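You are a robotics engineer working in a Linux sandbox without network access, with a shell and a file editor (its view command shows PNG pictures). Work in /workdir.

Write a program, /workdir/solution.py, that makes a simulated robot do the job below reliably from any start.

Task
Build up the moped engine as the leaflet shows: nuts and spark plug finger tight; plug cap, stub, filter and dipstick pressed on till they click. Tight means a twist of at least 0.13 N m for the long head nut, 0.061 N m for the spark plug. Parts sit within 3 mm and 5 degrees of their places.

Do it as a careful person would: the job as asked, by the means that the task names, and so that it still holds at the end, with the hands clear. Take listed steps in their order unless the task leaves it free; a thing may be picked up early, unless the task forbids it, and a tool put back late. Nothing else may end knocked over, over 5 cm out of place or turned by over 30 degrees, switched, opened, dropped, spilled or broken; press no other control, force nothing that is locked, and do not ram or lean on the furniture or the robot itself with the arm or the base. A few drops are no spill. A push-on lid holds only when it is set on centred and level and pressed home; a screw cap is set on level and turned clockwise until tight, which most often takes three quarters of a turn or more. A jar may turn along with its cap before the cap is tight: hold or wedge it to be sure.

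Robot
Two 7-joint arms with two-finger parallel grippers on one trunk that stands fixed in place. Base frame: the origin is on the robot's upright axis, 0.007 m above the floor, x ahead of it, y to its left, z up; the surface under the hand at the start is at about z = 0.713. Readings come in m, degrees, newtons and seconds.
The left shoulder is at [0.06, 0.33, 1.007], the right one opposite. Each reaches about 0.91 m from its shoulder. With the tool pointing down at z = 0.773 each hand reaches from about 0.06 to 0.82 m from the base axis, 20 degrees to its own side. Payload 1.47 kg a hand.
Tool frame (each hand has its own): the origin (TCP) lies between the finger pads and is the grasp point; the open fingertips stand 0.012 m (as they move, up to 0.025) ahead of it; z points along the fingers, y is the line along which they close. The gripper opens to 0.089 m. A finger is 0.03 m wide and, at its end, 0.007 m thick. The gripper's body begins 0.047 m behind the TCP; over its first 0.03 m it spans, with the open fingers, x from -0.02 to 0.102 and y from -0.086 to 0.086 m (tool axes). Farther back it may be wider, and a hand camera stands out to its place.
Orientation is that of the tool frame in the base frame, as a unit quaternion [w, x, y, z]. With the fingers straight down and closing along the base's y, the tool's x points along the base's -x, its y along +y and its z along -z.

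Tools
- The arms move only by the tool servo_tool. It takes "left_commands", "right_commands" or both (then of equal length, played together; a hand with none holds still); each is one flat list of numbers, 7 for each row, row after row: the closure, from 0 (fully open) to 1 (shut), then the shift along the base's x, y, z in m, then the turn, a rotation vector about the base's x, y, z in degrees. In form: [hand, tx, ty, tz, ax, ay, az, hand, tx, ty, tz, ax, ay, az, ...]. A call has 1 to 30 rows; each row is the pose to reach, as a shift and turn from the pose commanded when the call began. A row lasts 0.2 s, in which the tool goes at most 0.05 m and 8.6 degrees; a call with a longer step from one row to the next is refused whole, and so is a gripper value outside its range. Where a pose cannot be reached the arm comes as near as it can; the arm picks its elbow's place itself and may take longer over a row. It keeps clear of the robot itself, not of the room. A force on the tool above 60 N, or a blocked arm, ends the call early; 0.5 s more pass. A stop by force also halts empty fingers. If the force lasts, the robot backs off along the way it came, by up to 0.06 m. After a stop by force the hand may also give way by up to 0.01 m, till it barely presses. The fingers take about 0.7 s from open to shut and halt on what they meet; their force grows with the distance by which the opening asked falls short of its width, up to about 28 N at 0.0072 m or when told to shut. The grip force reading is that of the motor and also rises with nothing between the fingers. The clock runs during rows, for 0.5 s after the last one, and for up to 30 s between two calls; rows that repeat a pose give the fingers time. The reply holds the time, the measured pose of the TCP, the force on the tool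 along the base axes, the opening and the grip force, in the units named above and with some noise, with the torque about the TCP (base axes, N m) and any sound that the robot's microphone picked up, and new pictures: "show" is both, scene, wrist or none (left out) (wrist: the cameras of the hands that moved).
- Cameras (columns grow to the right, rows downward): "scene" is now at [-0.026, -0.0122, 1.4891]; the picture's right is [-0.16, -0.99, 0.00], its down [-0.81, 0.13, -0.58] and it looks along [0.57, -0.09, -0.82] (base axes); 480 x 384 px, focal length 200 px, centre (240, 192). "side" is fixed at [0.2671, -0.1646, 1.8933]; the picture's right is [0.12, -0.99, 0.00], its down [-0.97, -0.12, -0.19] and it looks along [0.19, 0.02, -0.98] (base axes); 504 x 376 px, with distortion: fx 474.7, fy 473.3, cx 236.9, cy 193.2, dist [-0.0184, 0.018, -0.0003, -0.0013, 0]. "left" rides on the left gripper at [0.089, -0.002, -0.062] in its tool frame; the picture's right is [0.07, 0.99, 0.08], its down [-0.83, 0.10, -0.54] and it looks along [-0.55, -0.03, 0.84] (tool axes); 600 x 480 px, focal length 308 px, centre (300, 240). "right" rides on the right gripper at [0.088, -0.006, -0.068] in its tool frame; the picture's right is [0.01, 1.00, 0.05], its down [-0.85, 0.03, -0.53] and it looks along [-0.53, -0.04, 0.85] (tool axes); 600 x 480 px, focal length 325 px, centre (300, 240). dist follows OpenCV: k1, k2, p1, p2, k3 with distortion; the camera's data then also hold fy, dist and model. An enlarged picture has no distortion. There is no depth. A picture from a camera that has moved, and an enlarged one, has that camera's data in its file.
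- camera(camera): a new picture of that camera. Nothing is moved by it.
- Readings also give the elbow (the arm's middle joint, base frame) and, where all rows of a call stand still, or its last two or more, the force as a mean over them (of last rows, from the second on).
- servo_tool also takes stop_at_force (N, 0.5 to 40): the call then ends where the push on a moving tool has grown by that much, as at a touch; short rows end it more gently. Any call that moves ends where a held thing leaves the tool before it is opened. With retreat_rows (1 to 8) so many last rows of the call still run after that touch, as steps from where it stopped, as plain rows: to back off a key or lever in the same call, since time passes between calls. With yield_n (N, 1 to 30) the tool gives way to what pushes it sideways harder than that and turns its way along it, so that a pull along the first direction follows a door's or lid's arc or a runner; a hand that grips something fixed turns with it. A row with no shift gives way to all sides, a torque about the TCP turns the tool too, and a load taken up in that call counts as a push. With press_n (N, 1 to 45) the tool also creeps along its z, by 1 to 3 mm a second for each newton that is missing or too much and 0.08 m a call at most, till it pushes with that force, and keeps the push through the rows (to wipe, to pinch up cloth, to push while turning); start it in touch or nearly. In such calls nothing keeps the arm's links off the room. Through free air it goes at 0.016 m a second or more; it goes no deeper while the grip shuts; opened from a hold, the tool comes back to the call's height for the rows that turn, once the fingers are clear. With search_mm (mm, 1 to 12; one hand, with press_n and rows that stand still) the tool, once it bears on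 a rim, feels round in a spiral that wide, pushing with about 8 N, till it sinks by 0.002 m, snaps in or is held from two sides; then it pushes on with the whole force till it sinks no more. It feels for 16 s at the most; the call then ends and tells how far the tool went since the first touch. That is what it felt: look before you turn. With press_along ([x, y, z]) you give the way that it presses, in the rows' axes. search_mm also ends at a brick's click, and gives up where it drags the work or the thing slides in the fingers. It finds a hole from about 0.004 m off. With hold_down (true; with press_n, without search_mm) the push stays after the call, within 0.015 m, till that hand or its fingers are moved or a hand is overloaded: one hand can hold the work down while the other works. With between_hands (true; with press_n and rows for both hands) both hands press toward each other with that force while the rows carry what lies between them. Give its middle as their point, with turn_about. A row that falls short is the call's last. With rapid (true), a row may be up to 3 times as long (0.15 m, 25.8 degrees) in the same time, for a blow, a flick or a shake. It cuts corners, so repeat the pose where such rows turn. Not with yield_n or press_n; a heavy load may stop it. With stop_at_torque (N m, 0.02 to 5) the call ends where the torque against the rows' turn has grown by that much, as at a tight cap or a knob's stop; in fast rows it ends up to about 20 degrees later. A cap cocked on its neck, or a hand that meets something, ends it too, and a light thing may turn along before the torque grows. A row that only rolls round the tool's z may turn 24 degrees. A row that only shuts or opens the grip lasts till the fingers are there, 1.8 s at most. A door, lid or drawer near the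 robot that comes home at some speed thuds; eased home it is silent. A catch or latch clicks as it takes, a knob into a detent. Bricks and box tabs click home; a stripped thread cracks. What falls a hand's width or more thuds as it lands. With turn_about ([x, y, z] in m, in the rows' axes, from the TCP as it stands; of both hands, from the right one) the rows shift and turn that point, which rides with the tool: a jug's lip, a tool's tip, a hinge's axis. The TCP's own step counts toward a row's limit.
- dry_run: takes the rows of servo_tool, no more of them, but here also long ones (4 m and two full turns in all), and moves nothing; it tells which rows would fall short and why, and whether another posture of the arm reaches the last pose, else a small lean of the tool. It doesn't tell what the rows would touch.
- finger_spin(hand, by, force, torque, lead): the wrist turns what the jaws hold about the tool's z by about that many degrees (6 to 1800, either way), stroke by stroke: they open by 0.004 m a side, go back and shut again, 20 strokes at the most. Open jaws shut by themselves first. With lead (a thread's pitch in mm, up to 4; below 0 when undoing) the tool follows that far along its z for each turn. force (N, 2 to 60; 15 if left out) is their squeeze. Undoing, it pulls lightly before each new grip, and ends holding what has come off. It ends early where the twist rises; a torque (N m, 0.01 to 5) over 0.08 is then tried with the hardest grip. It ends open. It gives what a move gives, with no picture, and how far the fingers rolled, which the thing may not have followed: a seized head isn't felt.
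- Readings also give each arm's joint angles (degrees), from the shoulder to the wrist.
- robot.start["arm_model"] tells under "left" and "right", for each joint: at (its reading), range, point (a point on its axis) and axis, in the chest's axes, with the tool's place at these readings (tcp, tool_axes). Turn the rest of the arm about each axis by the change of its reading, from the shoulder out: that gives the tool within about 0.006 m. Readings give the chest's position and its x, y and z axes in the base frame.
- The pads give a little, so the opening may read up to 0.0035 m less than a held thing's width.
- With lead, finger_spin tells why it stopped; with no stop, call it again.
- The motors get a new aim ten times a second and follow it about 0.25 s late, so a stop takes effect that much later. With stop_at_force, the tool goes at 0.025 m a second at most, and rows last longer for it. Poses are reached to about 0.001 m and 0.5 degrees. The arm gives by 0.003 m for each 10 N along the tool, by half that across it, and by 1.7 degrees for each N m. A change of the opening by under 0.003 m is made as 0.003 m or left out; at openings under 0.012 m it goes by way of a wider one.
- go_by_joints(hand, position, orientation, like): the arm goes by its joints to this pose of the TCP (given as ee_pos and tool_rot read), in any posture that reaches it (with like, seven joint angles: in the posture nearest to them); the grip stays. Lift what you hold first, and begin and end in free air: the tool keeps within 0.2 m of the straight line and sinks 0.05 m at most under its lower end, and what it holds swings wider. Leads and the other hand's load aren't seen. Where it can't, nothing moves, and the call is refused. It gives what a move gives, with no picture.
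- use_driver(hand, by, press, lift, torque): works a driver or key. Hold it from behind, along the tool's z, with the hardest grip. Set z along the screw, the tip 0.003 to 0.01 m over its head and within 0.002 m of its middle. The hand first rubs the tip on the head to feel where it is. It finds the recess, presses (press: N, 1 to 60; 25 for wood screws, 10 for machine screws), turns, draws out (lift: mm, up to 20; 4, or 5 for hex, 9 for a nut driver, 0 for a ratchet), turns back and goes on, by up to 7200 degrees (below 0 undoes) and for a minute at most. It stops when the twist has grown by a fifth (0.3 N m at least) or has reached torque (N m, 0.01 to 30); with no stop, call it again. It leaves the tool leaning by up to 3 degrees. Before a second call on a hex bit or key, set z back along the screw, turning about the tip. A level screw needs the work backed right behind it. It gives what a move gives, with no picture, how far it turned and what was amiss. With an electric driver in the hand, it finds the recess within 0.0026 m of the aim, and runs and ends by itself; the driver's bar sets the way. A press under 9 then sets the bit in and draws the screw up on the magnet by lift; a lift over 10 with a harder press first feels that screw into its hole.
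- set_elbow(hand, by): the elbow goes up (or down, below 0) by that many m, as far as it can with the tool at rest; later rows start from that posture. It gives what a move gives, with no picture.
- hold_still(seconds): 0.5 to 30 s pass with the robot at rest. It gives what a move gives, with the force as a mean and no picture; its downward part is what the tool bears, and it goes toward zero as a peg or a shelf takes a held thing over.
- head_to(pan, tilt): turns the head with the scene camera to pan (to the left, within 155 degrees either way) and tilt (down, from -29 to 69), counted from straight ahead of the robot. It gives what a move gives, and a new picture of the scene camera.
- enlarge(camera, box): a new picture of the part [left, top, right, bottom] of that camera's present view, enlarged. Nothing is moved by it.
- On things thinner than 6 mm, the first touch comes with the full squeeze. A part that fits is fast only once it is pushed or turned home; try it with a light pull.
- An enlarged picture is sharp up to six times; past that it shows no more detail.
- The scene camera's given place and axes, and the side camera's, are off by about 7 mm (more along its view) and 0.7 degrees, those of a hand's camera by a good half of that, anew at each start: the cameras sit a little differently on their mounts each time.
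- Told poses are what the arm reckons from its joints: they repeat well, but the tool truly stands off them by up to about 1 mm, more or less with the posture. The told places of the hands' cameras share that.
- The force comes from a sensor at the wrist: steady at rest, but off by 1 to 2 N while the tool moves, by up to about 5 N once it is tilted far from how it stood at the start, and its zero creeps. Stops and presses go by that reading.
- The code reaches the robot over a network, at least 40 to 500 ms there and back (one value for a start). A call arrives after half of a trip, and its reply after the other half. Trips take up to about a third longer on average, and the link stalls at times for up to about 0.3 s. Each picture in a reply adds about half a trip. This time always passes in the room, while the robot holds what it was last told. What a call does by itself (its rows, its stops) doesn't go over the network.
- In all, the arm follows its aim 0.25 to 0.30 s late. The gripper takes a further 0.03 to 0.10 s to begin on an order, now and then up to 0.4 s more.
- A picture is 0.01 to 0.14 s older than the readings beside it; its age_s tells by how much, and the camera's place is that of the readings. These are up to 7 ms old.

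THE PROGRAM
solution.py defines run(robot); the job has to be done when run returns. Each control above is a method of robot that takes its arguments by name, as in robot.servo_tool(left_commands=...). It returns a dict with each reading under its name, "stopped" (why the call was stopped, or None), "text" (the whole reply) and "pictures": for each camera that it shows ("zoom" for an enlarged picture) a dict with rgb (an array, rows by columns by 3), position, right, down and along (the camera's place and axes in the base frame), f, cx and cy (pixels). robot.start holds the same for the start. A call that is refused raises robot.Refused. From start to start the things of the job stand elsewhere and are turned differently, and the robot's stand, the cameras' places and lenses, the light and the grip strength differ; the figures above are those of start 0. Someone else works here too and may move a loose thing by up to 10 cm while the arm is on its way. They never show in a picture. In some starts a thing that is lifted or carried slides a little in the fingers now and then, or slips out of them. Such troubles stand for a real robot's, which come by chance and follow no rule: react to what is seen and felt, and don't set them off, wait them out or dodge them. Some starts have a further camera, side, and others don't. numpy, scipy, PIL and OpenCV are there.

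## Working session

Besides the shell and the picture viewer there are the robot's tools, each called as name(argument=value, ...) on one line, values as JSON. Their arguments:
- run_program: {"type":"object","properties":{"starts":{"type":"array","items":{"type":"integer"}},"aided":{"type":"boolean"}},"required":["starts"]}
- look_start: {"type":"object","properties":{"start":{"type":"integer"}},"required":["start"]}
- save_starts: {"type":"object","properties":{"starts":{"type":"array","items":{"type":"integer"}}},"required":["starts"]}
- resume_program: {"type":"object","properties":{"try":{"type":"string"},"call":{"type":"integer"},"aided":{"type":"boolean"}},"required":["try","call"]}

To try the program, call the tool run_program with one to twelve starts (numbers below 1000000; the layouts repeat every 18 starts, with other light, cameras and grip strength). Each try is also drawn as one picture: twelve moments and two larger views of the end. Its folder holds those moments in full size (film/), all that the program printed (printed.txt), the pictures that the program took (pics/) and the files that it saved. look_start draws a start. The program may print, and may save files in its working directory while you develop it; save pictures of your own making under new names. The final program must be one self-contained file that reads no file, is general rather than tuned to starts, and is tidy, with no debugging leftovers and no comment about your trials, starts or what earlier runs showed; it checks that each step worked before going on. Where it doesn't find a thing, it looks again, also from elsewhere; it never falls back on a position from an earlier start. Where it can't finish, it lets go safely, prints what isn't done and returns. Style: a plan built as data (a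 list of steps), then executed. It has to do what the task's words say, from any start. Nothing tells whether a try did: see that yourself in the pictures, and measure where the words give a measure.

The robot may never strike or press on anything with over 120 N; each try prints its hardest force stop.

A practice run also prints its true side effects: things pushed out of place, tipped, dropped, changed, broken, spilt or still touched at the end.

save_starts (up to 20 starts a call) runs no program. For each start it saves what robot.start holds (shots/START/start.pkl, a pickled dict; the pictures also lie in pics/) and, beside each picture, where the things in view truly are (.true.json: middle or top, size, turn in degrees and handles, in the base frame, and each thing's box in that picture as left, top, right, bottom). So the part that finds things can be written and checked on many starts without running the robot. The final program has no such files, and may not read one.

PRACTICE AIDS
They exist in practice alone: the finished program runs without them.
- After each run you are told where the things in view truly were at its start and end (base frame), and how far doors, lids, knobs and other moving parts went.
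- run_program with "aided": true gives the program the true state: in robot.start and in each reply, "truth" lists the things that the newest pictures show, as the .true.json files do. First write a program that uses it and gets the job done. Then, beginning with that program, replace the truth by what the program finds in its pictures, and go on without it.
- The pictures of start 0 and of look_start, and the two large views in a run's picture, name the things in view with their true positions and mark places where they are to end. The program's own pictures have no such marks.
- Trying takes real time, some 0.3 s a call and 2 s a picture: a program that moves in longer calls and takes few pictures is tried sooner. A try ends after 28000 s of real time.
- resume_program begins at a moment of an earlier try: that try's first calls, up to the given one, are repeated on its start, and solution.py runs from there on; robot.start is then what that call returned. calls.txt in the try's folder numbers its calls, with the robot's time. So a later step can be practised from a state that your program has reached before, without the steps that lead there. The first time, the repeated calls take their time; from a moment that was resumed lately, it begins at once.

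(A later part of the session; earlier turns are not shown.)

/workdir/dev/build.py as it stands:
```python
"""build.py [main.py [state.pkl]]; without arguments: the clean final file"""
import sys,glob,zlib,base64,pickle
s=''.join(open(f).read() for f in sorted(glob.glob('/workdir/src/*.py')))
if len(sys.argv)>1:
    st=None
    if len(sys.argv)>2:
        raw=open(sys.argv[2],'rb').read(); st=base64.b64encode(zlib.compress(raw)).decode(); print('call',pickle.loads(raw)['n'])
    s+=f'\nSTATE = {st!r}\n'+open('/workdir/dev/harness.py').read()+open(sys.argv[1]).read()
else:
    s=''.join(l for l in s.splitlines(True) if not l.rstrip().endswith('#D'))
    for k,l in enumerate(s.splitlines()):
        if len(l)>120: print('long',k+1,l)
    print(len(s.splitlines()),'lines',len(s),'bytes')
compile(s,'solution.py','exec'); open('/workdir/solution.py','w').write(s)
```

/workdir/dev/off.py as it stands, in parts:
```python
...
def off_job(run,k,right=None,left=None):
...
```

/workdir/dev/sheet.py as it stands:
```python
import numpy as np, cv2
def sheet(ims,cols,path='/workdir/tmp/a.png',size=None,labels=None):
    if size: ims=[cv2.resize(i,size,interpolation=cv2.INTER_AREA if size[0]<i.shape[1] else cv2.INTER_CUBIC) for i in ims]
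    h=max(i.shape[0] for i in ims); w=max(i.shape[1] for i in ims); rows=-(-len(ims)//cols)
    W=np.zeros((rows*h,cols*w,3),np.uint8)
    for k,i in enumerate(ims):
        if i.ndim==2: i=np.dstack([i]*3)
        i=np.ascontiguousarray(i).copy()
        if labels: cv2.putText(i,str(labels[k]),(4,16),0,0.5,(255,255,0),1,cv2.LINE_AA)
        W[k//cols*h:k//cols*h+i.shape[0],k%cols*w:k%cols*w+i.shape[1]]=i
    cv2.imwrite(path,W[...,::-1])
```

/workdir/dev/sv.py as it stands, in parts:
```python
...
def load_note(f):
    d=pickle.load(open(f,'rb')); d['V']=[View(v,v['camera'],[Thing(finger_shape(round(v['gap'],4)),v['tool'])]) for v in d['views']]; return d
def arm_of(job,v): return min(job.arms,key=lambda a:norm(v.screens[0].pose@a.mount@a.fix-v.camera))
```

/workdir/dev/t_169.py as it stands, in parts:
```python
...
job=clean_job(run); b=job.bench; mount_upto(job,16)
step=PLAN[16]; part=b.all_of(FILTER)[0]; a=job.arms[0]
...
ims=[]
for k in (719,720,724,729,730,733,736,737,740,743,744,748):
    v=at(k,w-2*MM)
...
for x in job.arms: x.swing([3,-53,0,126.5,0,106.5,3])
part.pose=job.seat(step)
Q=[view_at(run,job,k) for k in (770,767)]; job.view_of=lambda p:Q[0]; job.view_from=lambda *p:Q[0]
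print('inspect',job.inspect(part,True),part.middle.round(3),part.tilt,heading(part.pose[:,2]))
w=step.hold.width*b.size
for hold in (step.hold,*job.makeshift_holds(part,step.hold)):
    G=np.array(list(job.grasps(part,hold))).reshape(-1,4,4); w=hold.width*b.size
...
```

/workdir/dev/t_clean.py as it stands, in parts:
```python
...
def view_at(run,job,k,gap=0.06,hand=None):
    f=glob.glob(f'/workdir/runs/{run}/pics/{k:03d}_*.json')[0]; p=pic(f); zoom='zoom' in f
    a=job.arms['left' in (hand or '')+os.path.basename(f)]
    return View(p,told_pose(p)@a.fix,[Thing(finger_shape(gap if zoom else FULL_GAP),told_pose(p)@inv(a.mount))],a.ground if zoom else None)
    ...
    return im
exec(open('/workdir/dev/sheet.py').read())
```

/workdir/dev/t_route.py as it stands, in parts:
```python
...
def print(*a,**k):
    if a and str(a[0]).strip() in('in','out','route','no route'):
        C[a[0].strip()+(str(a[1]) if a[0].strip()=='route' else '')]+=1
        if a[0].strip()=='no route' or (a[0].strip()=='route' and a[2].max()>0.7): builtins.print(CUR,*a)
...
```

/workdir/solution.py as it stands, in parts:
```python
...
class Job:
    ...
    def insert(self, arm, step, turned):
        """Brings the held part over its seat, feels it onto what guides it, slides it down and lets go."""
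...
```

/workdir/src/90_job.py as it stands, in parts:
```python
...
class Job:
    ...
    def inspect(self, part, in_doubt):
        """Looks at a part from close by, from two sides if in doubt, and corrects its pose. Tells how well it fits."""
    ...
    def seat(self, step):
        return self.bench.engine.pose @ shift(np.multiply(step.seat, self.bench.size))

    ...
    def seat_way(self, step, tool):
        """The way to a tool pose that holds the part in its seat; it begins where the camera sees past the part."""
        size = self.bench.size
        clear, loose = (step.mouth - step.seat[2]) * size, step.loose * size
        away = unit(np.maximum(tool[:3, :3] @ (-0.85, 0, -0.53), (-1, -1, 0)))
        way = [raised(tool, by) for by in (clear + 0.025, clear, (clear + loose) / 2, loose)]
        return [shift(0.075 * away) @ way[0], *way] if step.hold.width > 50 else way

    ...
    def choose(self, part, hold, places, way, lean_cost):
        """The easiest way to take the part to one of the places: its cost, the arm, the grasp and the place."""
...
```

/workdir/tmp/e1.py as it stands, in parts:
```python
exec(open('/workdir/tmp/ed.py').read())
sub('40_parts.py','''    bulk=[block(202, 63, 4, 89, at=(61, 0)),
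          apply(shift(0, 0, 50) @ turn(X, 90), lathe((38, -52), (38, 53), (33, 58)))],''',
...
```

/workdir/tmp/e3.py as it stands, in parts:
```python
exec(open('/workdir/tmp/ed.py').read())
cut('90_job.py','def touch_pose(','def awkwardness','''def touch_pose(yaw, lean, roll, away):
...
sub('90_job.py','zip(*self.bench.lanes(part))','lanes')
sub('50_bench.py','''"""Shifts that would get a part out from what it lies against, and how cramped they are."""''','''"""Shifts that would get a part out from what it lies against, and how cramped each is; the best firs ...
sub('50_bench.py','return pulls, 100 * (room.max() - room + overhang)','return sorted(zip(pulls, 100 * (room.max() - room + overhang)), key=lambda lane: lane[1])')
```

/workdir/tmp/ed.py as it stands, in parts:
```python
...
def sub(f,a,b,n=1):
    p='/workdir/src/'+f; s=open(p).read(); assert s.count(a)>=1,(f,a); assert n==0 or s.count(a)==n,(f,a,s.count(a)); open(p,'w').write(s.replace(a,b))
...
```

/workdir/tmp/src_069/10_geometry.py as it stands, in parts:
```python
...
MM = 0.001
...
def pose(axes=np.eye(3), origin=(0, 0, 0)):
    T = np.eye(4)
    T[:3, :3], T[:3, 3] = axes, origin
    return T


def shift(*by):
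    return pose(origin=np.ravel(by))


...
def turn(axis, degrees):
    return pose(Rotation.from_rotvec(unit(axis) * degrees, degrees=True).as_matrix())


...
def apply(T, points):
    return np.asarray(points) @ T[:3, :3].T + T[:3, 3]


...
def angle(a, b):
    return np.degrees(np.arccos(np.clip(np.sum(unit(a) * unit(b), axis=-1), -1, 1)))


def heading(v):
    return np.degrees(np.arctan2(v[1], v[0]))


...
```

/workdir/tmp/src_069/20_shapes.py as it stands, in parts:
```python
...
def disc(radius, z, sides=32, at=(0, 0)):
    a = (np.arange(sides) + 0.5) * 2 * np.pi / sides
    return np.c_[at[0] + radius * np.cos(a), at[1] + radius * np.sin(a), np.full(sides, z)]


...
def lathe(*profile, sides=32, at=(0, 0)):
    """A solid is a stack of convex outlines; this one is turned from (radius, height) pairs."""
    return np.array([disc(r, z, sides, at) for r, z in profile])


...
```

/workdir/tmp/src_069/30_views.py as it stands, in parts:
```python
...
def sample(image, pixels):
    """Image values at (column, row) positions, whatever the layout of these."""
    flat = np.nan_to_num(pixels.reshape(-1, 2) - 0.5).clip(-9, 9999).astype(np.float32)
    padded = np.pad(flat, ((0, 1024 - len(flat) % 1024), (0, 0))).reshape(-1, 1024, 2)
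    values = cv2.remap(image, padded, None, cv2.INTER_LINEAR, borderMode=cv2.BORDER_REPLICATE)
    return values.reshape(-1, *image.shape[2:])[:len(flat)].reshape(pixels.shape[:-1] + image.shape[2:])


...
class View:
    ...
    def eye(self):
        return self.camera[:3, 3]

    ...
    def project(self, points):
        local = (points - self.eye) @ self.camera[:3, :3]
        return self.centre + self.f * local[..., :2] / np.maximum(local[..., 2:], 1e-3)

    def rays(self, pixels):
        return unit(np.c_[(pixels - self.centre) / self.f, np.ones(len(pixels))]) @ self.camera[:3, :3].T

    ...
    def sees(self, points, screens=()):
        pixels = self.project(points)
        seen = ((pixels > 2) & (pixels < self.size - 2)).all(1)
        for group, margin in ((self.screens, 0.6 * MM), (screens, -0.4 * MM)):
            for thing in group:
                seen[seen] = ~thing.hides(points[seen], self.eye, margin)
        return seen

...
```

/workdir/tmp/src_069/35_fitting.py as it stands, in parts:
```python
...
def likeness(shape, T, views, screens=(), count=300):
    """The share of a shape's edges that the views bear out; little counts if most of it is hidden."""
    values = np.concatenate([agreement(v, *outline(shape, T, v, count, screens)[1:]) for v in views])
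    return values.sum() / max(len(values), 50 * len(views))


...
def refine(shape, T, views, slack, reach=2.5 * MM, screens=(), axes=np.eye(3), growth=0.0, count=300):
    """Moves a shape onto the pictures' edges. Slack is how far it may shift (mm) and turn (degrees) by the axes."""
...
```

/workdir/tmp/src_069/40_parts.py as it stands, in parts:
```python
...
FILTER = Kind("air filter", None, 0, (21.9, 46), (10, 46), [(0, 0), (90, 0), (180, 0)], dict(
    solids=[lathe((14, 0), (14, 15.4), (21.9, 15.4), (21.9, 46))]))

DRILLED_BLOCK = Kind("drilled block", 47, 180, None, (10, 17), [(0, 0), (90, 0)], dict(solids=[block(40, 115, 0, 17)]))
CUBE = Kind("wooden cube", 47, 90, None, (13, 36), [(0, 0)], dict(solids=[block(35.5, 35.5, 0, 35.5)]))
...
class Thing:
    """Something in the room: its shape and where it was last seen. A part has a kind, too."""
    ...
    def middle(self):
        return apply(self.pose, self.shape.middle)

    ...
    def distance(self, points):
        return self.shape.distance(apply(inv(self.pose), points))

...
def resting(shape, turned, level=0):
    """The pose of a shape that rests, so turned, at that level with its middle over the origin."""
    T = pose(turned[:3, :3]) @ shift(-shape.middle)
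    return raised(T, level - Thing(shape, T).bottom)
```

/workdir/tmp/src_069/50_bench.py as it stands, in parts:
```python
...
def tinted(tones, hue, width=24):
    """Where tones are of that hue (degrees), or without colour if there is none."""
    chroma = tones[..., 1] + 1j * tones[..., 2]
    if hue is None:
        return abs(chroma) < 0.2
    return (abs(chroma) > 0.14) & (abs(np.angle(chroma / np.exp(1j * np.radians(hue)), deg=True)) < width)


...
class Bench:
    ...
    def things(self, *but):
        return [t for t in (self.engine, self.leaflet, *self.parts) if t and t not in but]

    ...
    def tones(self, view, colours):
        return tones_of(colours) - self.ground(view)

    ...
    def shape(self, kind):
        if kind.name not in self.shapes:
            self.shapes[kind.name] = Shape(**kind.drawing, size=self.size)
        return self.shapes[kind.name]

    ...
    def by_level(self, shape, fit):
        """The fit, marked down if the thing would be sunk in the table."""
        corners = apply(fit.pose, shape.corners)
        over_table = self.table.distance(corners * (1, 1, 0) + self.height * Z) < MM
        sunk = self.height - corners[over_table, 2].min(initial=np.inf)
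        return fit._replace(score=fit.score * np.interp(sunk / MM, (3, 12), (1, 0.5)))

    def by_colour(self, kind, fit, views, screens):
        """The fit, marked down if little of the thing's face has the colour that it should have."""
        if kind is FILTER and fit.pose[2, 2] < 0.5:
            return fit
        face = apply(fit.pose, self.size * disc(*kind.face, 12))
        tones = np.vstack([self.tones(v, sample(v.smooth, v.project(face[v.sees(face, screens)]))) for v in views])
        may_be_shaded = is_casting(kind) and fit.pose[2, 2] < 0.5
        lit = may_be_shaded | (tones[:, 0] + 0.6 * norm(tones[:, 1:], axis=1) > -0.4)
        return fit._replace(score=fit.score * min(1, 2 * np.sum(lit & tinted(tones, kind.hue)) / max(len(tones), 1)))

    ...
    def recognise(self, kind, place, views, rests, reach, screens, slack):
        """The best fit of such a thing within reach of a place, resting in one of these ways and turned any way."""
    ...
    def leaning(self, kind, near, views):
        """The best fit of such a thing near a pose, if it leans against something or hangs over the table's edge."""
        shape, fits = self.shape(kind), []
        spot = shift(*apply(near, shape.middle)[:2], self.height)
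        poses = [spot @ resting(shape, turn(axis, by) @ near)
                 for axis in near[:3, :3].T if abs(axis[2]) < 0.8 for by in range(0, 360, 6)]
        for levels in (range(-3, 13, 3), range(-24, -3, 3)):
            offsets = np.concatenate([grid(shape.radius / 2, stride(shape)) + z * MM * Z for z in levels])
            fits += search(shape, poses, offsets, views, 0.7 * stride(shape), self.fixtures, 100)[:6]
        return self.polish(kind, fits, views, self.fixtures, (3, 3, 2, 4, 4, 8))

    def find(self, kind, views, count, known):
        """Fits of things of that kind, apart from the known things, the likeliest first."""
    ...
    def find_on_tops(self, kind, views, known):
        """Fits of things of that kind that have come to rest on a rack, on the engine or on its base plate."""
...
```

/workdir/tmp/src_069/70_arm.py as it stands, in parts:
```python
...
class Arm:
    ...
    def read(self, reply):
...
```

```bash
cd /workdir && python - <<'E'
s=open('dev/t_169.py').read()
a=s.index('part.pose=job.seat(step)\n'); b=s.index('w=step.hold.width*b.size\nfor hold')
s=s[:a]+'''V=[view_at(run,job,k,g) for k,g in ((759,0),(763,0),(770,0.06))]
f=refine(part.shape,part.pose,V,(5,5,5,8,8,8),6*MM,b.fixtures); part.pose=f.pose
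print('fit',f.score,part.middle.round(3),part.tilt,heading(part.pose[:,2]))
turns=np.array([turn(Z,by) for by in range(0,360,15)]); seats=job.seat(step)@turns
c,arm,g,_=job.choose(part,step.hold,seats,lambda tool:job.seat_way(step,tool),1.5); print('plan',arm and (c,arm.name))
print('find',[(round(f.score,2),f.pose[:3,3].round(3)) for f in b.find_on_tops(FILTER,[view_at(run,job,k) for k in (780,783,787)],b.things(part))[:3]])
'''
open('dev/t_169.py','w').write(s)
import glob,os
exec(open('/workdir/dev/sheet.py').read())
Z=sorted(int(os.path.basename(f).split('_')[0]) for f in glob.glob('/workdir/runs/070_start169/pics/*zoom.png')); Z=[z for z in Z if z>=767]; print(len(Z))
Z=Z[:48]
sheet([cv2.imread(f'/workdir/runs/070_start169/pics/{k}_zoom.png')[...,::-1] for k in Z],8,path='/workdir/tmp/b.png',size=(170,136),labels=Z)
E
OMP_NUM_THREADS=1 timeout 550 python dev/t_169.py 2>&1 | grep -E "^fit|^plan|^find|Error" | tail
```

```text
70
fit 0.7638437761978613 [ 0.588 -0.1    0.863] 13.092156116026828 51.94857537797531
plan (np.float64(0.3180141432284283), 'right')
find [(np.float64(0.66), array([ 0.6  , -0.131,  0.757])), (np.float64(0.57), array([ 0.613, -0.005,  0.757])), (np.float64(0.55), array([0.501, 0.16 , 0.758]))]
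```

View /workdir/tmp/b.png

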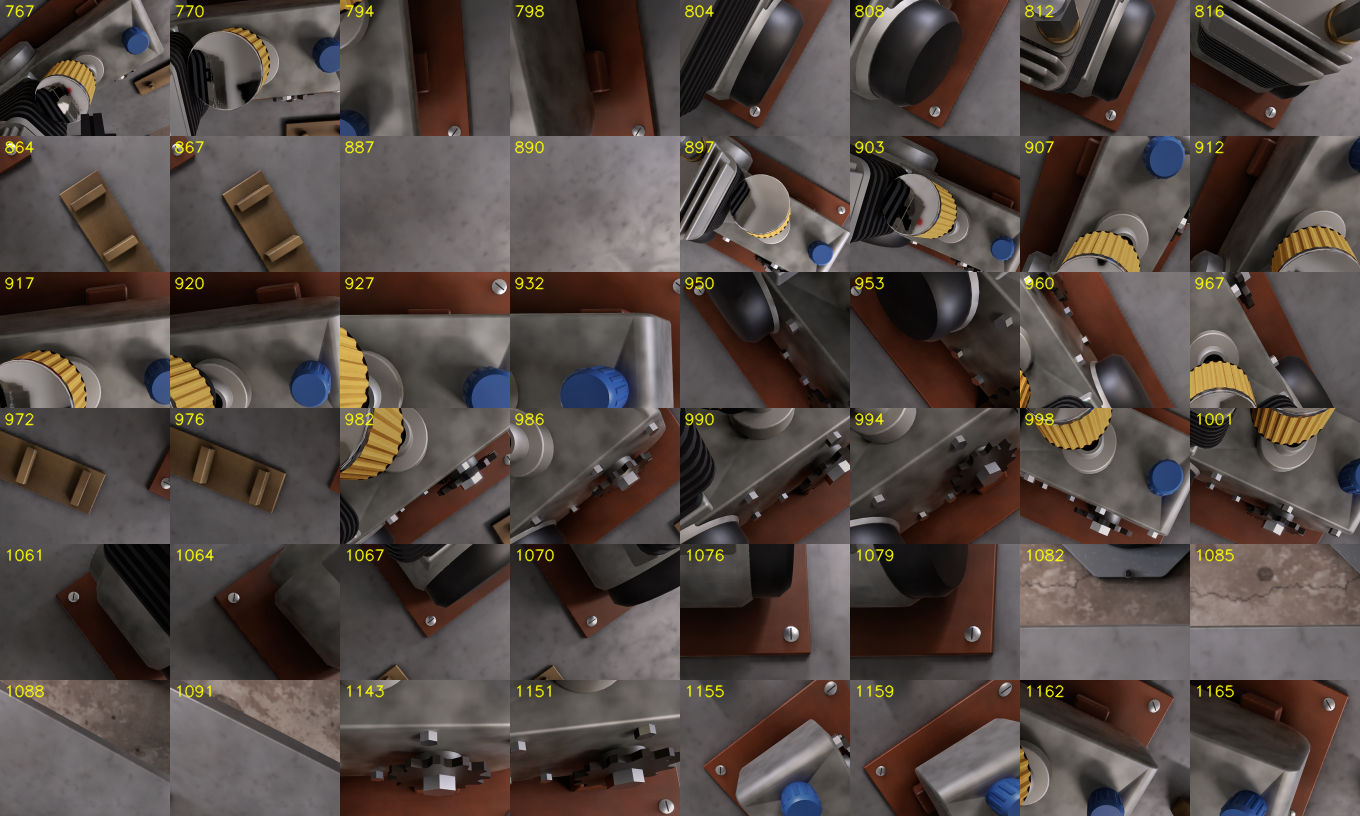

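```bash
cd /workdir && grep -n "def distance" -A12 src/20_shapes.py; cat > dev/t_pleat.py <<'E'
exec(open('/workdir/dev/t_clean.py').read())
import re
for f in sorted(glob.glob('/workdir/runs/0[56]*/log.txt')):
    run=f.split('/')[-2]; k=None; got=0
    for l in open(f):
        m=re.match(r'STEP (\d+)',l)
        if m: k=int(m[1])
        m=re.match(r'  (n\d+_\d+_(again|hover)) ([\d.]+)',l)
        if m and k==16 and float(m[3])>0.55 and os.path.exists(f'/workdir/runs/{run}/{m[1]}.pkl') and got<4:
            d=load_note(f'/workdir/runs/{run}/{m[1]}.pkl'); T=d['fit'][0]
            if m[2]=='again' and T[2,2]>0.5 or m[2]=='hover' and got: continue
            job=off_job(run,0); b=job.bench; got+=1
            for v in d['V']: v.ground=arm_of(job,v).ground
            face=apply(T,b.size*disc(21,30,12))
            t=np.vstack([b.tones(v,sample(v.smooth,v.project(face[v.sees(face,())]))) for v in d['V']]); c=t[:,1]+1j*t[:,2]; s=abs(c)>0.3
            lit=t[:,0]+0.6*abs(c)>-0.4
            print(run,m[1][:5],m[2],m[3],'tilt',round(angle(T[:3,2],Z)),'hue',np.round(np.median(np.angle(c[s],deg=True))) if s.any() else None,'share',tinted(t,58).mean().round(2),(tinted(t,58)&lit).mean().round(2))
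E
OMP_NUM_THREADS=1 timeout 300 python dev/t_pleat.py 2>&1 | tail -45
```

```text
86:    def distance(self, points):
87-        least = np.full(len(points), np.inf)
88-        for centre, axes, half, corner in self.boxes:
89-            x, y, z = (abs((points - centre) @ axes) - half).T
90-            least = np.minimum(least, beyond_corner(beyond_corner(x + corner, y + corner) - corner, z))
91-        return least
92-
93-    def hides(self, points, eye, margin=-0.12 * MM):
94-        """Which of the points lie in or behind the shape, grown by the margin, as seen from the eye."""
95-        hidden = norm(np.cross(self.middle - eye, unit(points - eye)), axis=1) < self.radius + margin
96-        if not hidden.any():
97-            return hidden
98-        normals, offsets, firsts = self.planes
```

```bash
cd /workdir && grep -n "def beyond_corner" -A4 src/*.py; grep -l "STEP 16" runs/0[56]*/log.txt | wc -l; grep -A8 "STEP 16" runs/066_start37/log.txt | cut -c1-90; sed -i "s/^for f in sorted(glob/import builtins\nfor f in sorted(glob/; s/            print(run,/            builtins.print(run,/" dev/t_pleat.py; OMP_NUM_THREADS=1 timeout 300 python -u dev/t_pleat.py 2>&1 | tail -45; echo rc $?
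```

```text
src/20_shapes.py:24:def beyond_corner(a, b):
src/20_shapes.py-25-    return np.hypot(np.maximum(a, 0), np.maximum(b, 0)) + np.minimum(np.maximum(a, b), 0)
src/20_shapes.py-26-
src/20_shapes.py-27-
src/20_shapes.py-28-class Shape:
18
rc 0
```

```bash
cd /workdir; grep -h -E "^STEP .* air filter" runs/0[56]*/log.txt | cut -d' ' -f1-4 | sort | uniq -c; f=$(grep -l "STEP 16" runs/0[56]*/log.txt | tail -1); echo $f; grep -A6 "STEP 16" $f | cut -c1-90; sed -i "s/m=re.match(r'STEP (\\\\d+)',l)/m=re.match(r'STEP \\\\d+ (.*) call',l)/; s/if m: k=int(m\[1\])/if m: k=m[1]/; s/k==16/k=='air filter'/" dev/t_pleat.py; OMP_NUM_THREADS=1 timeout 300 python -u dev/t_pleat.py 2>&1 | tail -45
```

```text
     18 STEP 16 air filter
runs/057_start213/log.txt
STEP 16 air filter call 1271 t 2655.5 real 2877
  n1275_211_locate 0.03 [-1.5  8.   0. ] 
  n1278_212_again 0.08 [-14.4   5.   -1. ] 
  lies 89.5 0.2
  leads [(np.float64(0.81), array([ 0.62 , -0.062,  0.714])), (np.float64(0.42), array([ 0
  n1290_213_locate 0.90 [ 0.5 -0.5  0. ] 
  n1293_214_again 0.89 [ 0.4 -0.4 -0.6] 
```

```bash
cd /workdir; for f in $(grep -l "STEP 16" runs/0[3-6]*/log.txt); do d=$(dirname $f); n=$(awk '/STEP 16/{p=1} p&&/_again 0\.[6-9]/{a=$1} p&&a&&/lies (8[0-9]|9[0-9])\./{print a; a=""} /lies/{a=""}' $f | head -2 | tr '\n' ' '); [ -n "$n" ] && echo "$d $n pkl=$(ls $d | grep -c '^n.*pkl') pics=$(ls $d/pics 2>/dev/null | wc -l)"; done; python - <<'E'
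import glob,os
exec(open('/workdir/dev/sheet.py').read())
ims=[];lab=[]
for r in sorted(glob.glob('/workdir/runs/067_*')+glob.glob('/workdir/runs/070_*')):
    Z=sorted(glob.glob(r+'/pics/*zoom.png'),key=lambda f:int(os.path.basename(f).split('_')[0]))
    ims.append(cv2.imread(Z[-1])[...,::-1]); lab.append(r[-12:])
sheet(ims,8,size=(190,152),labels=lab)
E
```

```text
runs/050_start19 n1560_268_again n1744_290_again  pkl=0 pics=880
runs/050_start23 n1877_275_again n1921_283_again  pkl=0 pics=1098
runs/050_start26 n1614_295_again  pkl=0 pics=956
runs/057_start200 n1197_209_again  pkl=0 pics=644
runs/057_start202 n1459_184_again  pkl=0 pics=888
runs/057_start205 n1233_209_again n1339_229_again  pkl=0 pics=732
runs/057_start209 n1019_187_again  pkl=0 pics=524
runs/057_start211 n1207_201_again  pkl=0 pics=648
runs/057_start213 n1392_227_again  pkl=0 pics=778
```

View /workdir/tmp/a.png

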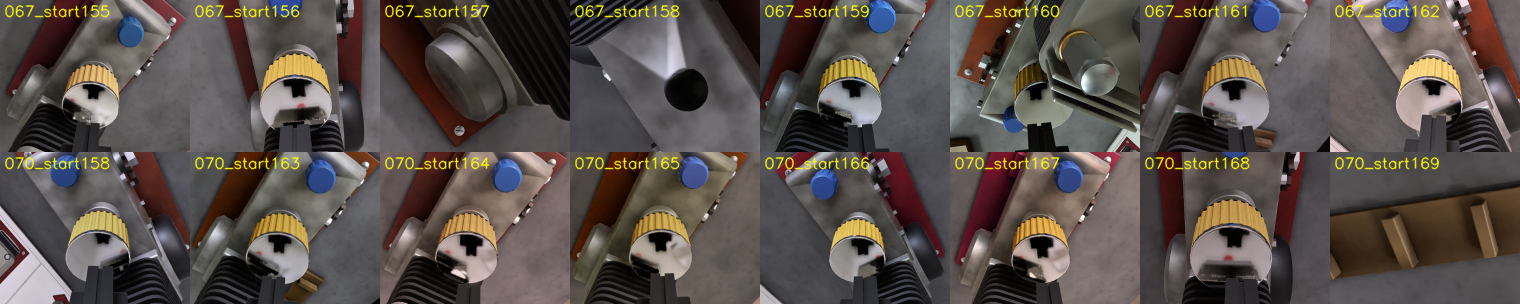

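```bash
cd /workdir && python - <<'E'
exec(open('/workdir/tmp/ed.py').read())
sub('40_parts.py','''    solids=[lathe((14, 0), (14, 15.4), (21.9, 15.4), (21.9, 46))]))
''','''    solids=[lathe((14, 0), (14, 15.4), (21.9, 15.4), (21.9, 46))]))
PLEATS = FILTER._replace(hue=60, face=(21, 30))
''',1)
sub('50_bench.py','''        if kind is FILTER and fit.pose[2, 2] < 0.5:
            return fit
''','''        if kind is FILTER and fit.pose[2, 2] < 0.5:
            return fit if fit.pose[2, 2] < -0.7 else self.by_colour(PLEATS, fit, views, screens)
''',1)
sub('50_bench.py','''if the thing would be sunk in the table."""''','''if the thing would be sunk in the table or, having tumbled, in the engine."""''',1)
sub('50_bench.py','''        return fit._replace(score=fit.score * np.interp(sunk''','''        if fit.pose[2, 2] < 0.8:
            sunk = max(sunk, -self.engine.distance(corners).min() - 2 * MM)
        return fit._replace(score=fit.score * np.interp(sunk''',1)
sub('50_bench.py','''        spot = shift(*apply(near, shape.middle)[:2], self.height)
''','''        spot = shift(*apply(near, shape.middle)[:2], max(self.height, Thing(shape, near).bottom - 6 * MM))
''',1)
s=open('/workdir/dev/t_169.py').read()
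s=s.replace('for k in (719,720,724,729,730,733,736,737,740,743,744,748)','for k in (719,720,729,748)')+'''
good=part.pose
print('find2',[(round(f.score,2),f.pose[:3,3].round(3),round(angle(f.pose[:3,2],Z))) for f in b.find(FILTER,[view_at(run,job,k) for k in (780,783,787)],2,b.things(part))[:3]])
for T in (job.seat(step),shift(part.middle-part.shape.middle)):
    Q=[view_at(run,job,k) for k in (897,903)]; job.view_of=lambda p:Q[0]; job.view_from=lambda *p:Q[1]; part.pose=T
    print('fit perched',round(job.inspect(part,True),2),part.middle.round(3),round(part.tilt))
'''
open('/workdir/dev/t_169.py','w').write(s)
open('/workdir/dev/t_pleat.py','w').write('''
exec(open('/workdir/dev/t_clean.py').read())
for run,n in (('057_start200',1197),('057_start202',1459),('057_start205',1233),('057_start209',1019),('057_start211',1207),('057_start213',1392),('050_start19',1560),('050_start26',1614)):
    job=off_job(run,16); b=job.bench
    ref=cv2.resize(cv2.imread(glob.glob(f'/workdir/runs/{run}/n{n:04d}_*again.jpg')[0]),(60,48),interpolation=cv2.INTER_AREA).astype(float)
    F=[f for f in glob.glob(f'/workdir/runs/{run}/pics/*zoom.png') if -5<int(os.path.basename(f).split('_')[0])-n<200]
    f=min(F,key=lambda f:abs(cv2.resize(cv2.imread(f),(60,48),interpolation=cv2.INTER_AREA)-ref).mean()); k=int(os.path.basename(f).split('_')[0])
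    v=view_at(run,job,k); v.ground=None; r=v.rays(v.size[None]/2)[0]; P=v.eye+r*(b.height+0.022-v.eye[2])/r[2]; sh=b.shape(FILTER)
    fit=b.recognise(FILTER,P,[v],[resting(sh,turn(Y,90))],15*MM,b.fixtures,(3,3,2,4,4,8))
    t=b.tones(v,sample(v.smooth,v.project(apply(fit.pose,b.size*disc(21,30,12))))); c=t[:,1]+1j*t[:,2]
    print(run,round(fit.score,2),'raw',round(likeness(sh,fit.pose,[v],b.fixtures),2),'hue',np.median(np.angle(c[abs(c)>0.3],deg=True)).round(),tinted(t,60).mean().round(2))
''')
E
(OMP_NUM_THREADS=1 timeout 200 python dev/t_pleat.py > tmp/f1.txt 2>&1 &); OMP_NUM_THREADS=1 timeout 300 python dev/t_169.py 2>&1 | grep -E "^fit|^plan|^find|Error" | tail; sleep 5; cat tmp/f1.txt | tail -12
```

```text
IndexError: list index out of range
057_start200 0.69 raw 0.69 hue 59.0 1.0
057_start202 0.63 raw 0.76 hue 75.0 1.0
057_start205 0.77 raw 0.77 hue 76.0 1.0
057_start209 0.68 raw 0.68 hue 71.0 1.0
057_start211 0.7 raw 0.7 hue 70.0 1.0
057_start213 0.69 raw 0.69 hue 70.0 1.0
050_start19 0.8 raw 0.8 hue 69.0 1.0
050_start26 0.44 raw 0.75 hue 74.0 1.0
```

```bash
cd /workdir && sed -i 's/FILTER._replace(hue=60/FILTER._replace(hue=69/' src/40_parts.py && cat >> dev/t_pleat.py <<'E'
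    C=apply(fit.pose,sh.corners); print('    engine',round(b.engine.distance(C).min()/MM,1),'table',round((C[:,2].min()-b.height)/MM,1),'lit',(t[:,0]+0.6*abs(c)).round(1).min())
E
(OMP_NUM_THREADS=1 timeout 200 python dev/t_pleat.py > tmp/f1.txt 2>&1 &); OMP_NUM_THREADS=1 timeout 300 python dev/t_169.py 2>&1 | tail -12 | cut -c1-200; sleep 8; cat tmp/f1.txt | tail -16
```

```text
Traceback (most recent call last):
  File "/workdir/dev/t_169.py", line 4, in <module>
    step=PLAN[16]; part=b.all_of(FILTER)[0]; a=job.arms[0]
                        ~~~~~~~~~~~~~~~~^^^
IndexError: list index out of range
057_start200 0.69 raw 0.69 hue 59.0 1.0
    engine 98.7 table 4.1 lit 0.5
057_start202 0.63 raw 0.76 hue 75.0 1.0
    engine 108.6 table -6.1 lit 0.5
057_start205 0.77 raw 0.77 hue 76.0 1.0
    engine 107.1 table 1.2 lit 0.7
057_start209 0.68 raw 0.68 hue 71.0 1.0
    engine 111.2 table -0.7 lit 0.7
057_start211 0.7 raw 0.7 hue 70.0 1.0
    engine 107.0 table -2.3 lit 0.6
057_start213 0.69 raw 0.69 hue 70.0 1.0
    engine 222.1 table 0.8 lit 0.4
050_start19 0.8 raw 0.8 hue 69.0 1.0
    engine 90.4 table 0.9 lit 0.3
050_start26 0.44 raw 0.75 hue 74.0 1.0
    engine 95.1 table -10.5 lit 0.4
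```

```bash
cd /workdir && sed -i 's/FILTER._replace(hue=69/FILTER._replace(name="pleats", hue=69/' src/40_parts.py && OMP_NUM_THREADS=1 timeout 300 python dev/t_169.py 2>&1 | grep -E "^fit|^plan|^find|Error|slid" | cut -c1-220
```

```text
719 slid 1.4269298109080797 toollean 10.3 tilt 0.8 off [ 2.4  0.6 34.7]
729 slid 12 toollean 9.8 tilt 12.7 off [ 5.4  8.8 39.2]
748 slid 0.9639297043953033 toollean 9.6 tilt 11.5 off [6.5 8.7 9.8]
fit 0.7695413255397999 [ 0.588 -0.1    0.863] 13.125302177478652 51.53367951860619
plan (np.float64(0.45435344302978187), 'right')
find [(np.float64(0.55), array([0.501, 0.16 , 0.758])), (np.float64(0.51), array([ 0.657, -0.434,  0.758])), (np.float64(0.46), array([0.47 , 0.12 , 0.759]))]
find2 [(np.float64(0.43), array([0.481, 0.119, 0.752]), 90), (np.float64(0.28), array([ 0.663, -0.071,  0.729]), 0), (np.float64(0.22), array([ 0.495, -0.279,  0.752]), 90)]
fit perched 0.63 [ 0.586 -0.097  0.857] 12
fit perched 0.67 [ 0.586 -0.098  0.858] 13
```

```bash
cd /workdir && python dev/build.py && grep -c "#D" solution.py; awk 'length>120' solution.py | wc -l; python -c "import sys; sys.path.insert(0,'.'); import solution; print(len(solution.PLAN))"; cp solution.py tmp/clean_071.py; rm -rf tmp/src_071; cp -r src tmp/src_071; awk '/def insert/,/def bring/' solution.py; df -h /workdir | tail -1
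```

```text
2192 lines 114885 bytes
0
0
17
    def insert(self, arm, step, turned):
        """Brings the held part over its seat, feels it onto what guides it, slides it down and lets go."""
        bench, part = self.bench, arm.held
        clear, bench.clicked = step.mouth - step.seat[2], False

        def tool(height=0):
            return raised(self.seat(step) @ turned @ inv(arm.grip), height * bench.size)

        def lower():
            heights = np.arange(step.loose, -4, -0.5)
            hand = np.r_[arm.hand(arm.gap), arm.hand(arm.gap + OPENING)]
            free = bench.crowding(carried(np.array([tool(h) for h in heights]), hand), [part]).max(1) < 0.85
            lowest = heights[max(np.cumprod(free).sum() - 1, 0)]
            arm.move(tool(clear + 20))
            touched = arm.feel(tool(clear + 3)) or arm.feel(tool(lowest), speed=0.012)
            touched = touched or self.height(part, step) > lowest + 1
            if self.measure_grip(arm) > 2.5 and self.height(part, step) > clear - 15:
                return False
            if touched and clear - 4 < self.height(part, step) < clear + 3.5:
                arm.bear_down(8, 2, search_mm=3)
                self.measure_grip(arm)
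            elif touched and step.loose < self.height(part, step) < clear:
                arm.bear_down(step.hold.push, 10, yield_n=2)
            astray = norm((part.pose - self.seat(step))[:2, 3])
            return self.height(part, step) < clear - 3 and astray < 4 * MM

        arm.travel(*self.seat_way(step, tool()))
        for _ in range(4):
            if self.measure_grip(arm, must_see=True) > 8:
                arm.travel(*self.seat_way(step, tool()))
                self.measure_grip(arm, must_see=True)
            bench.sight_engine(arm.look(apply(self.seat(step), grid(0.05, 0.05) + clear * bench.size * Z)), arm.name)
            with suppress(Slipped):
                if not lower():
                    arm.move(raised(arm.tool, (clear + 20 - self.height(part, step)) * bench.size))
                    arm.move(self.seat_way(step, tool())[0])
                    continue
            arm.release()
            part.pose = arm.tool @ arm.grip
            arm.move(raised(arm.tool, (clear + 30 - self.height(part, step)) * bench.size))
            return
        raise Trouble(f"the {part.kind.name} does not go on")

    def bring(self, step):
/dev/vda        252G   21G   61G  26% /
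```

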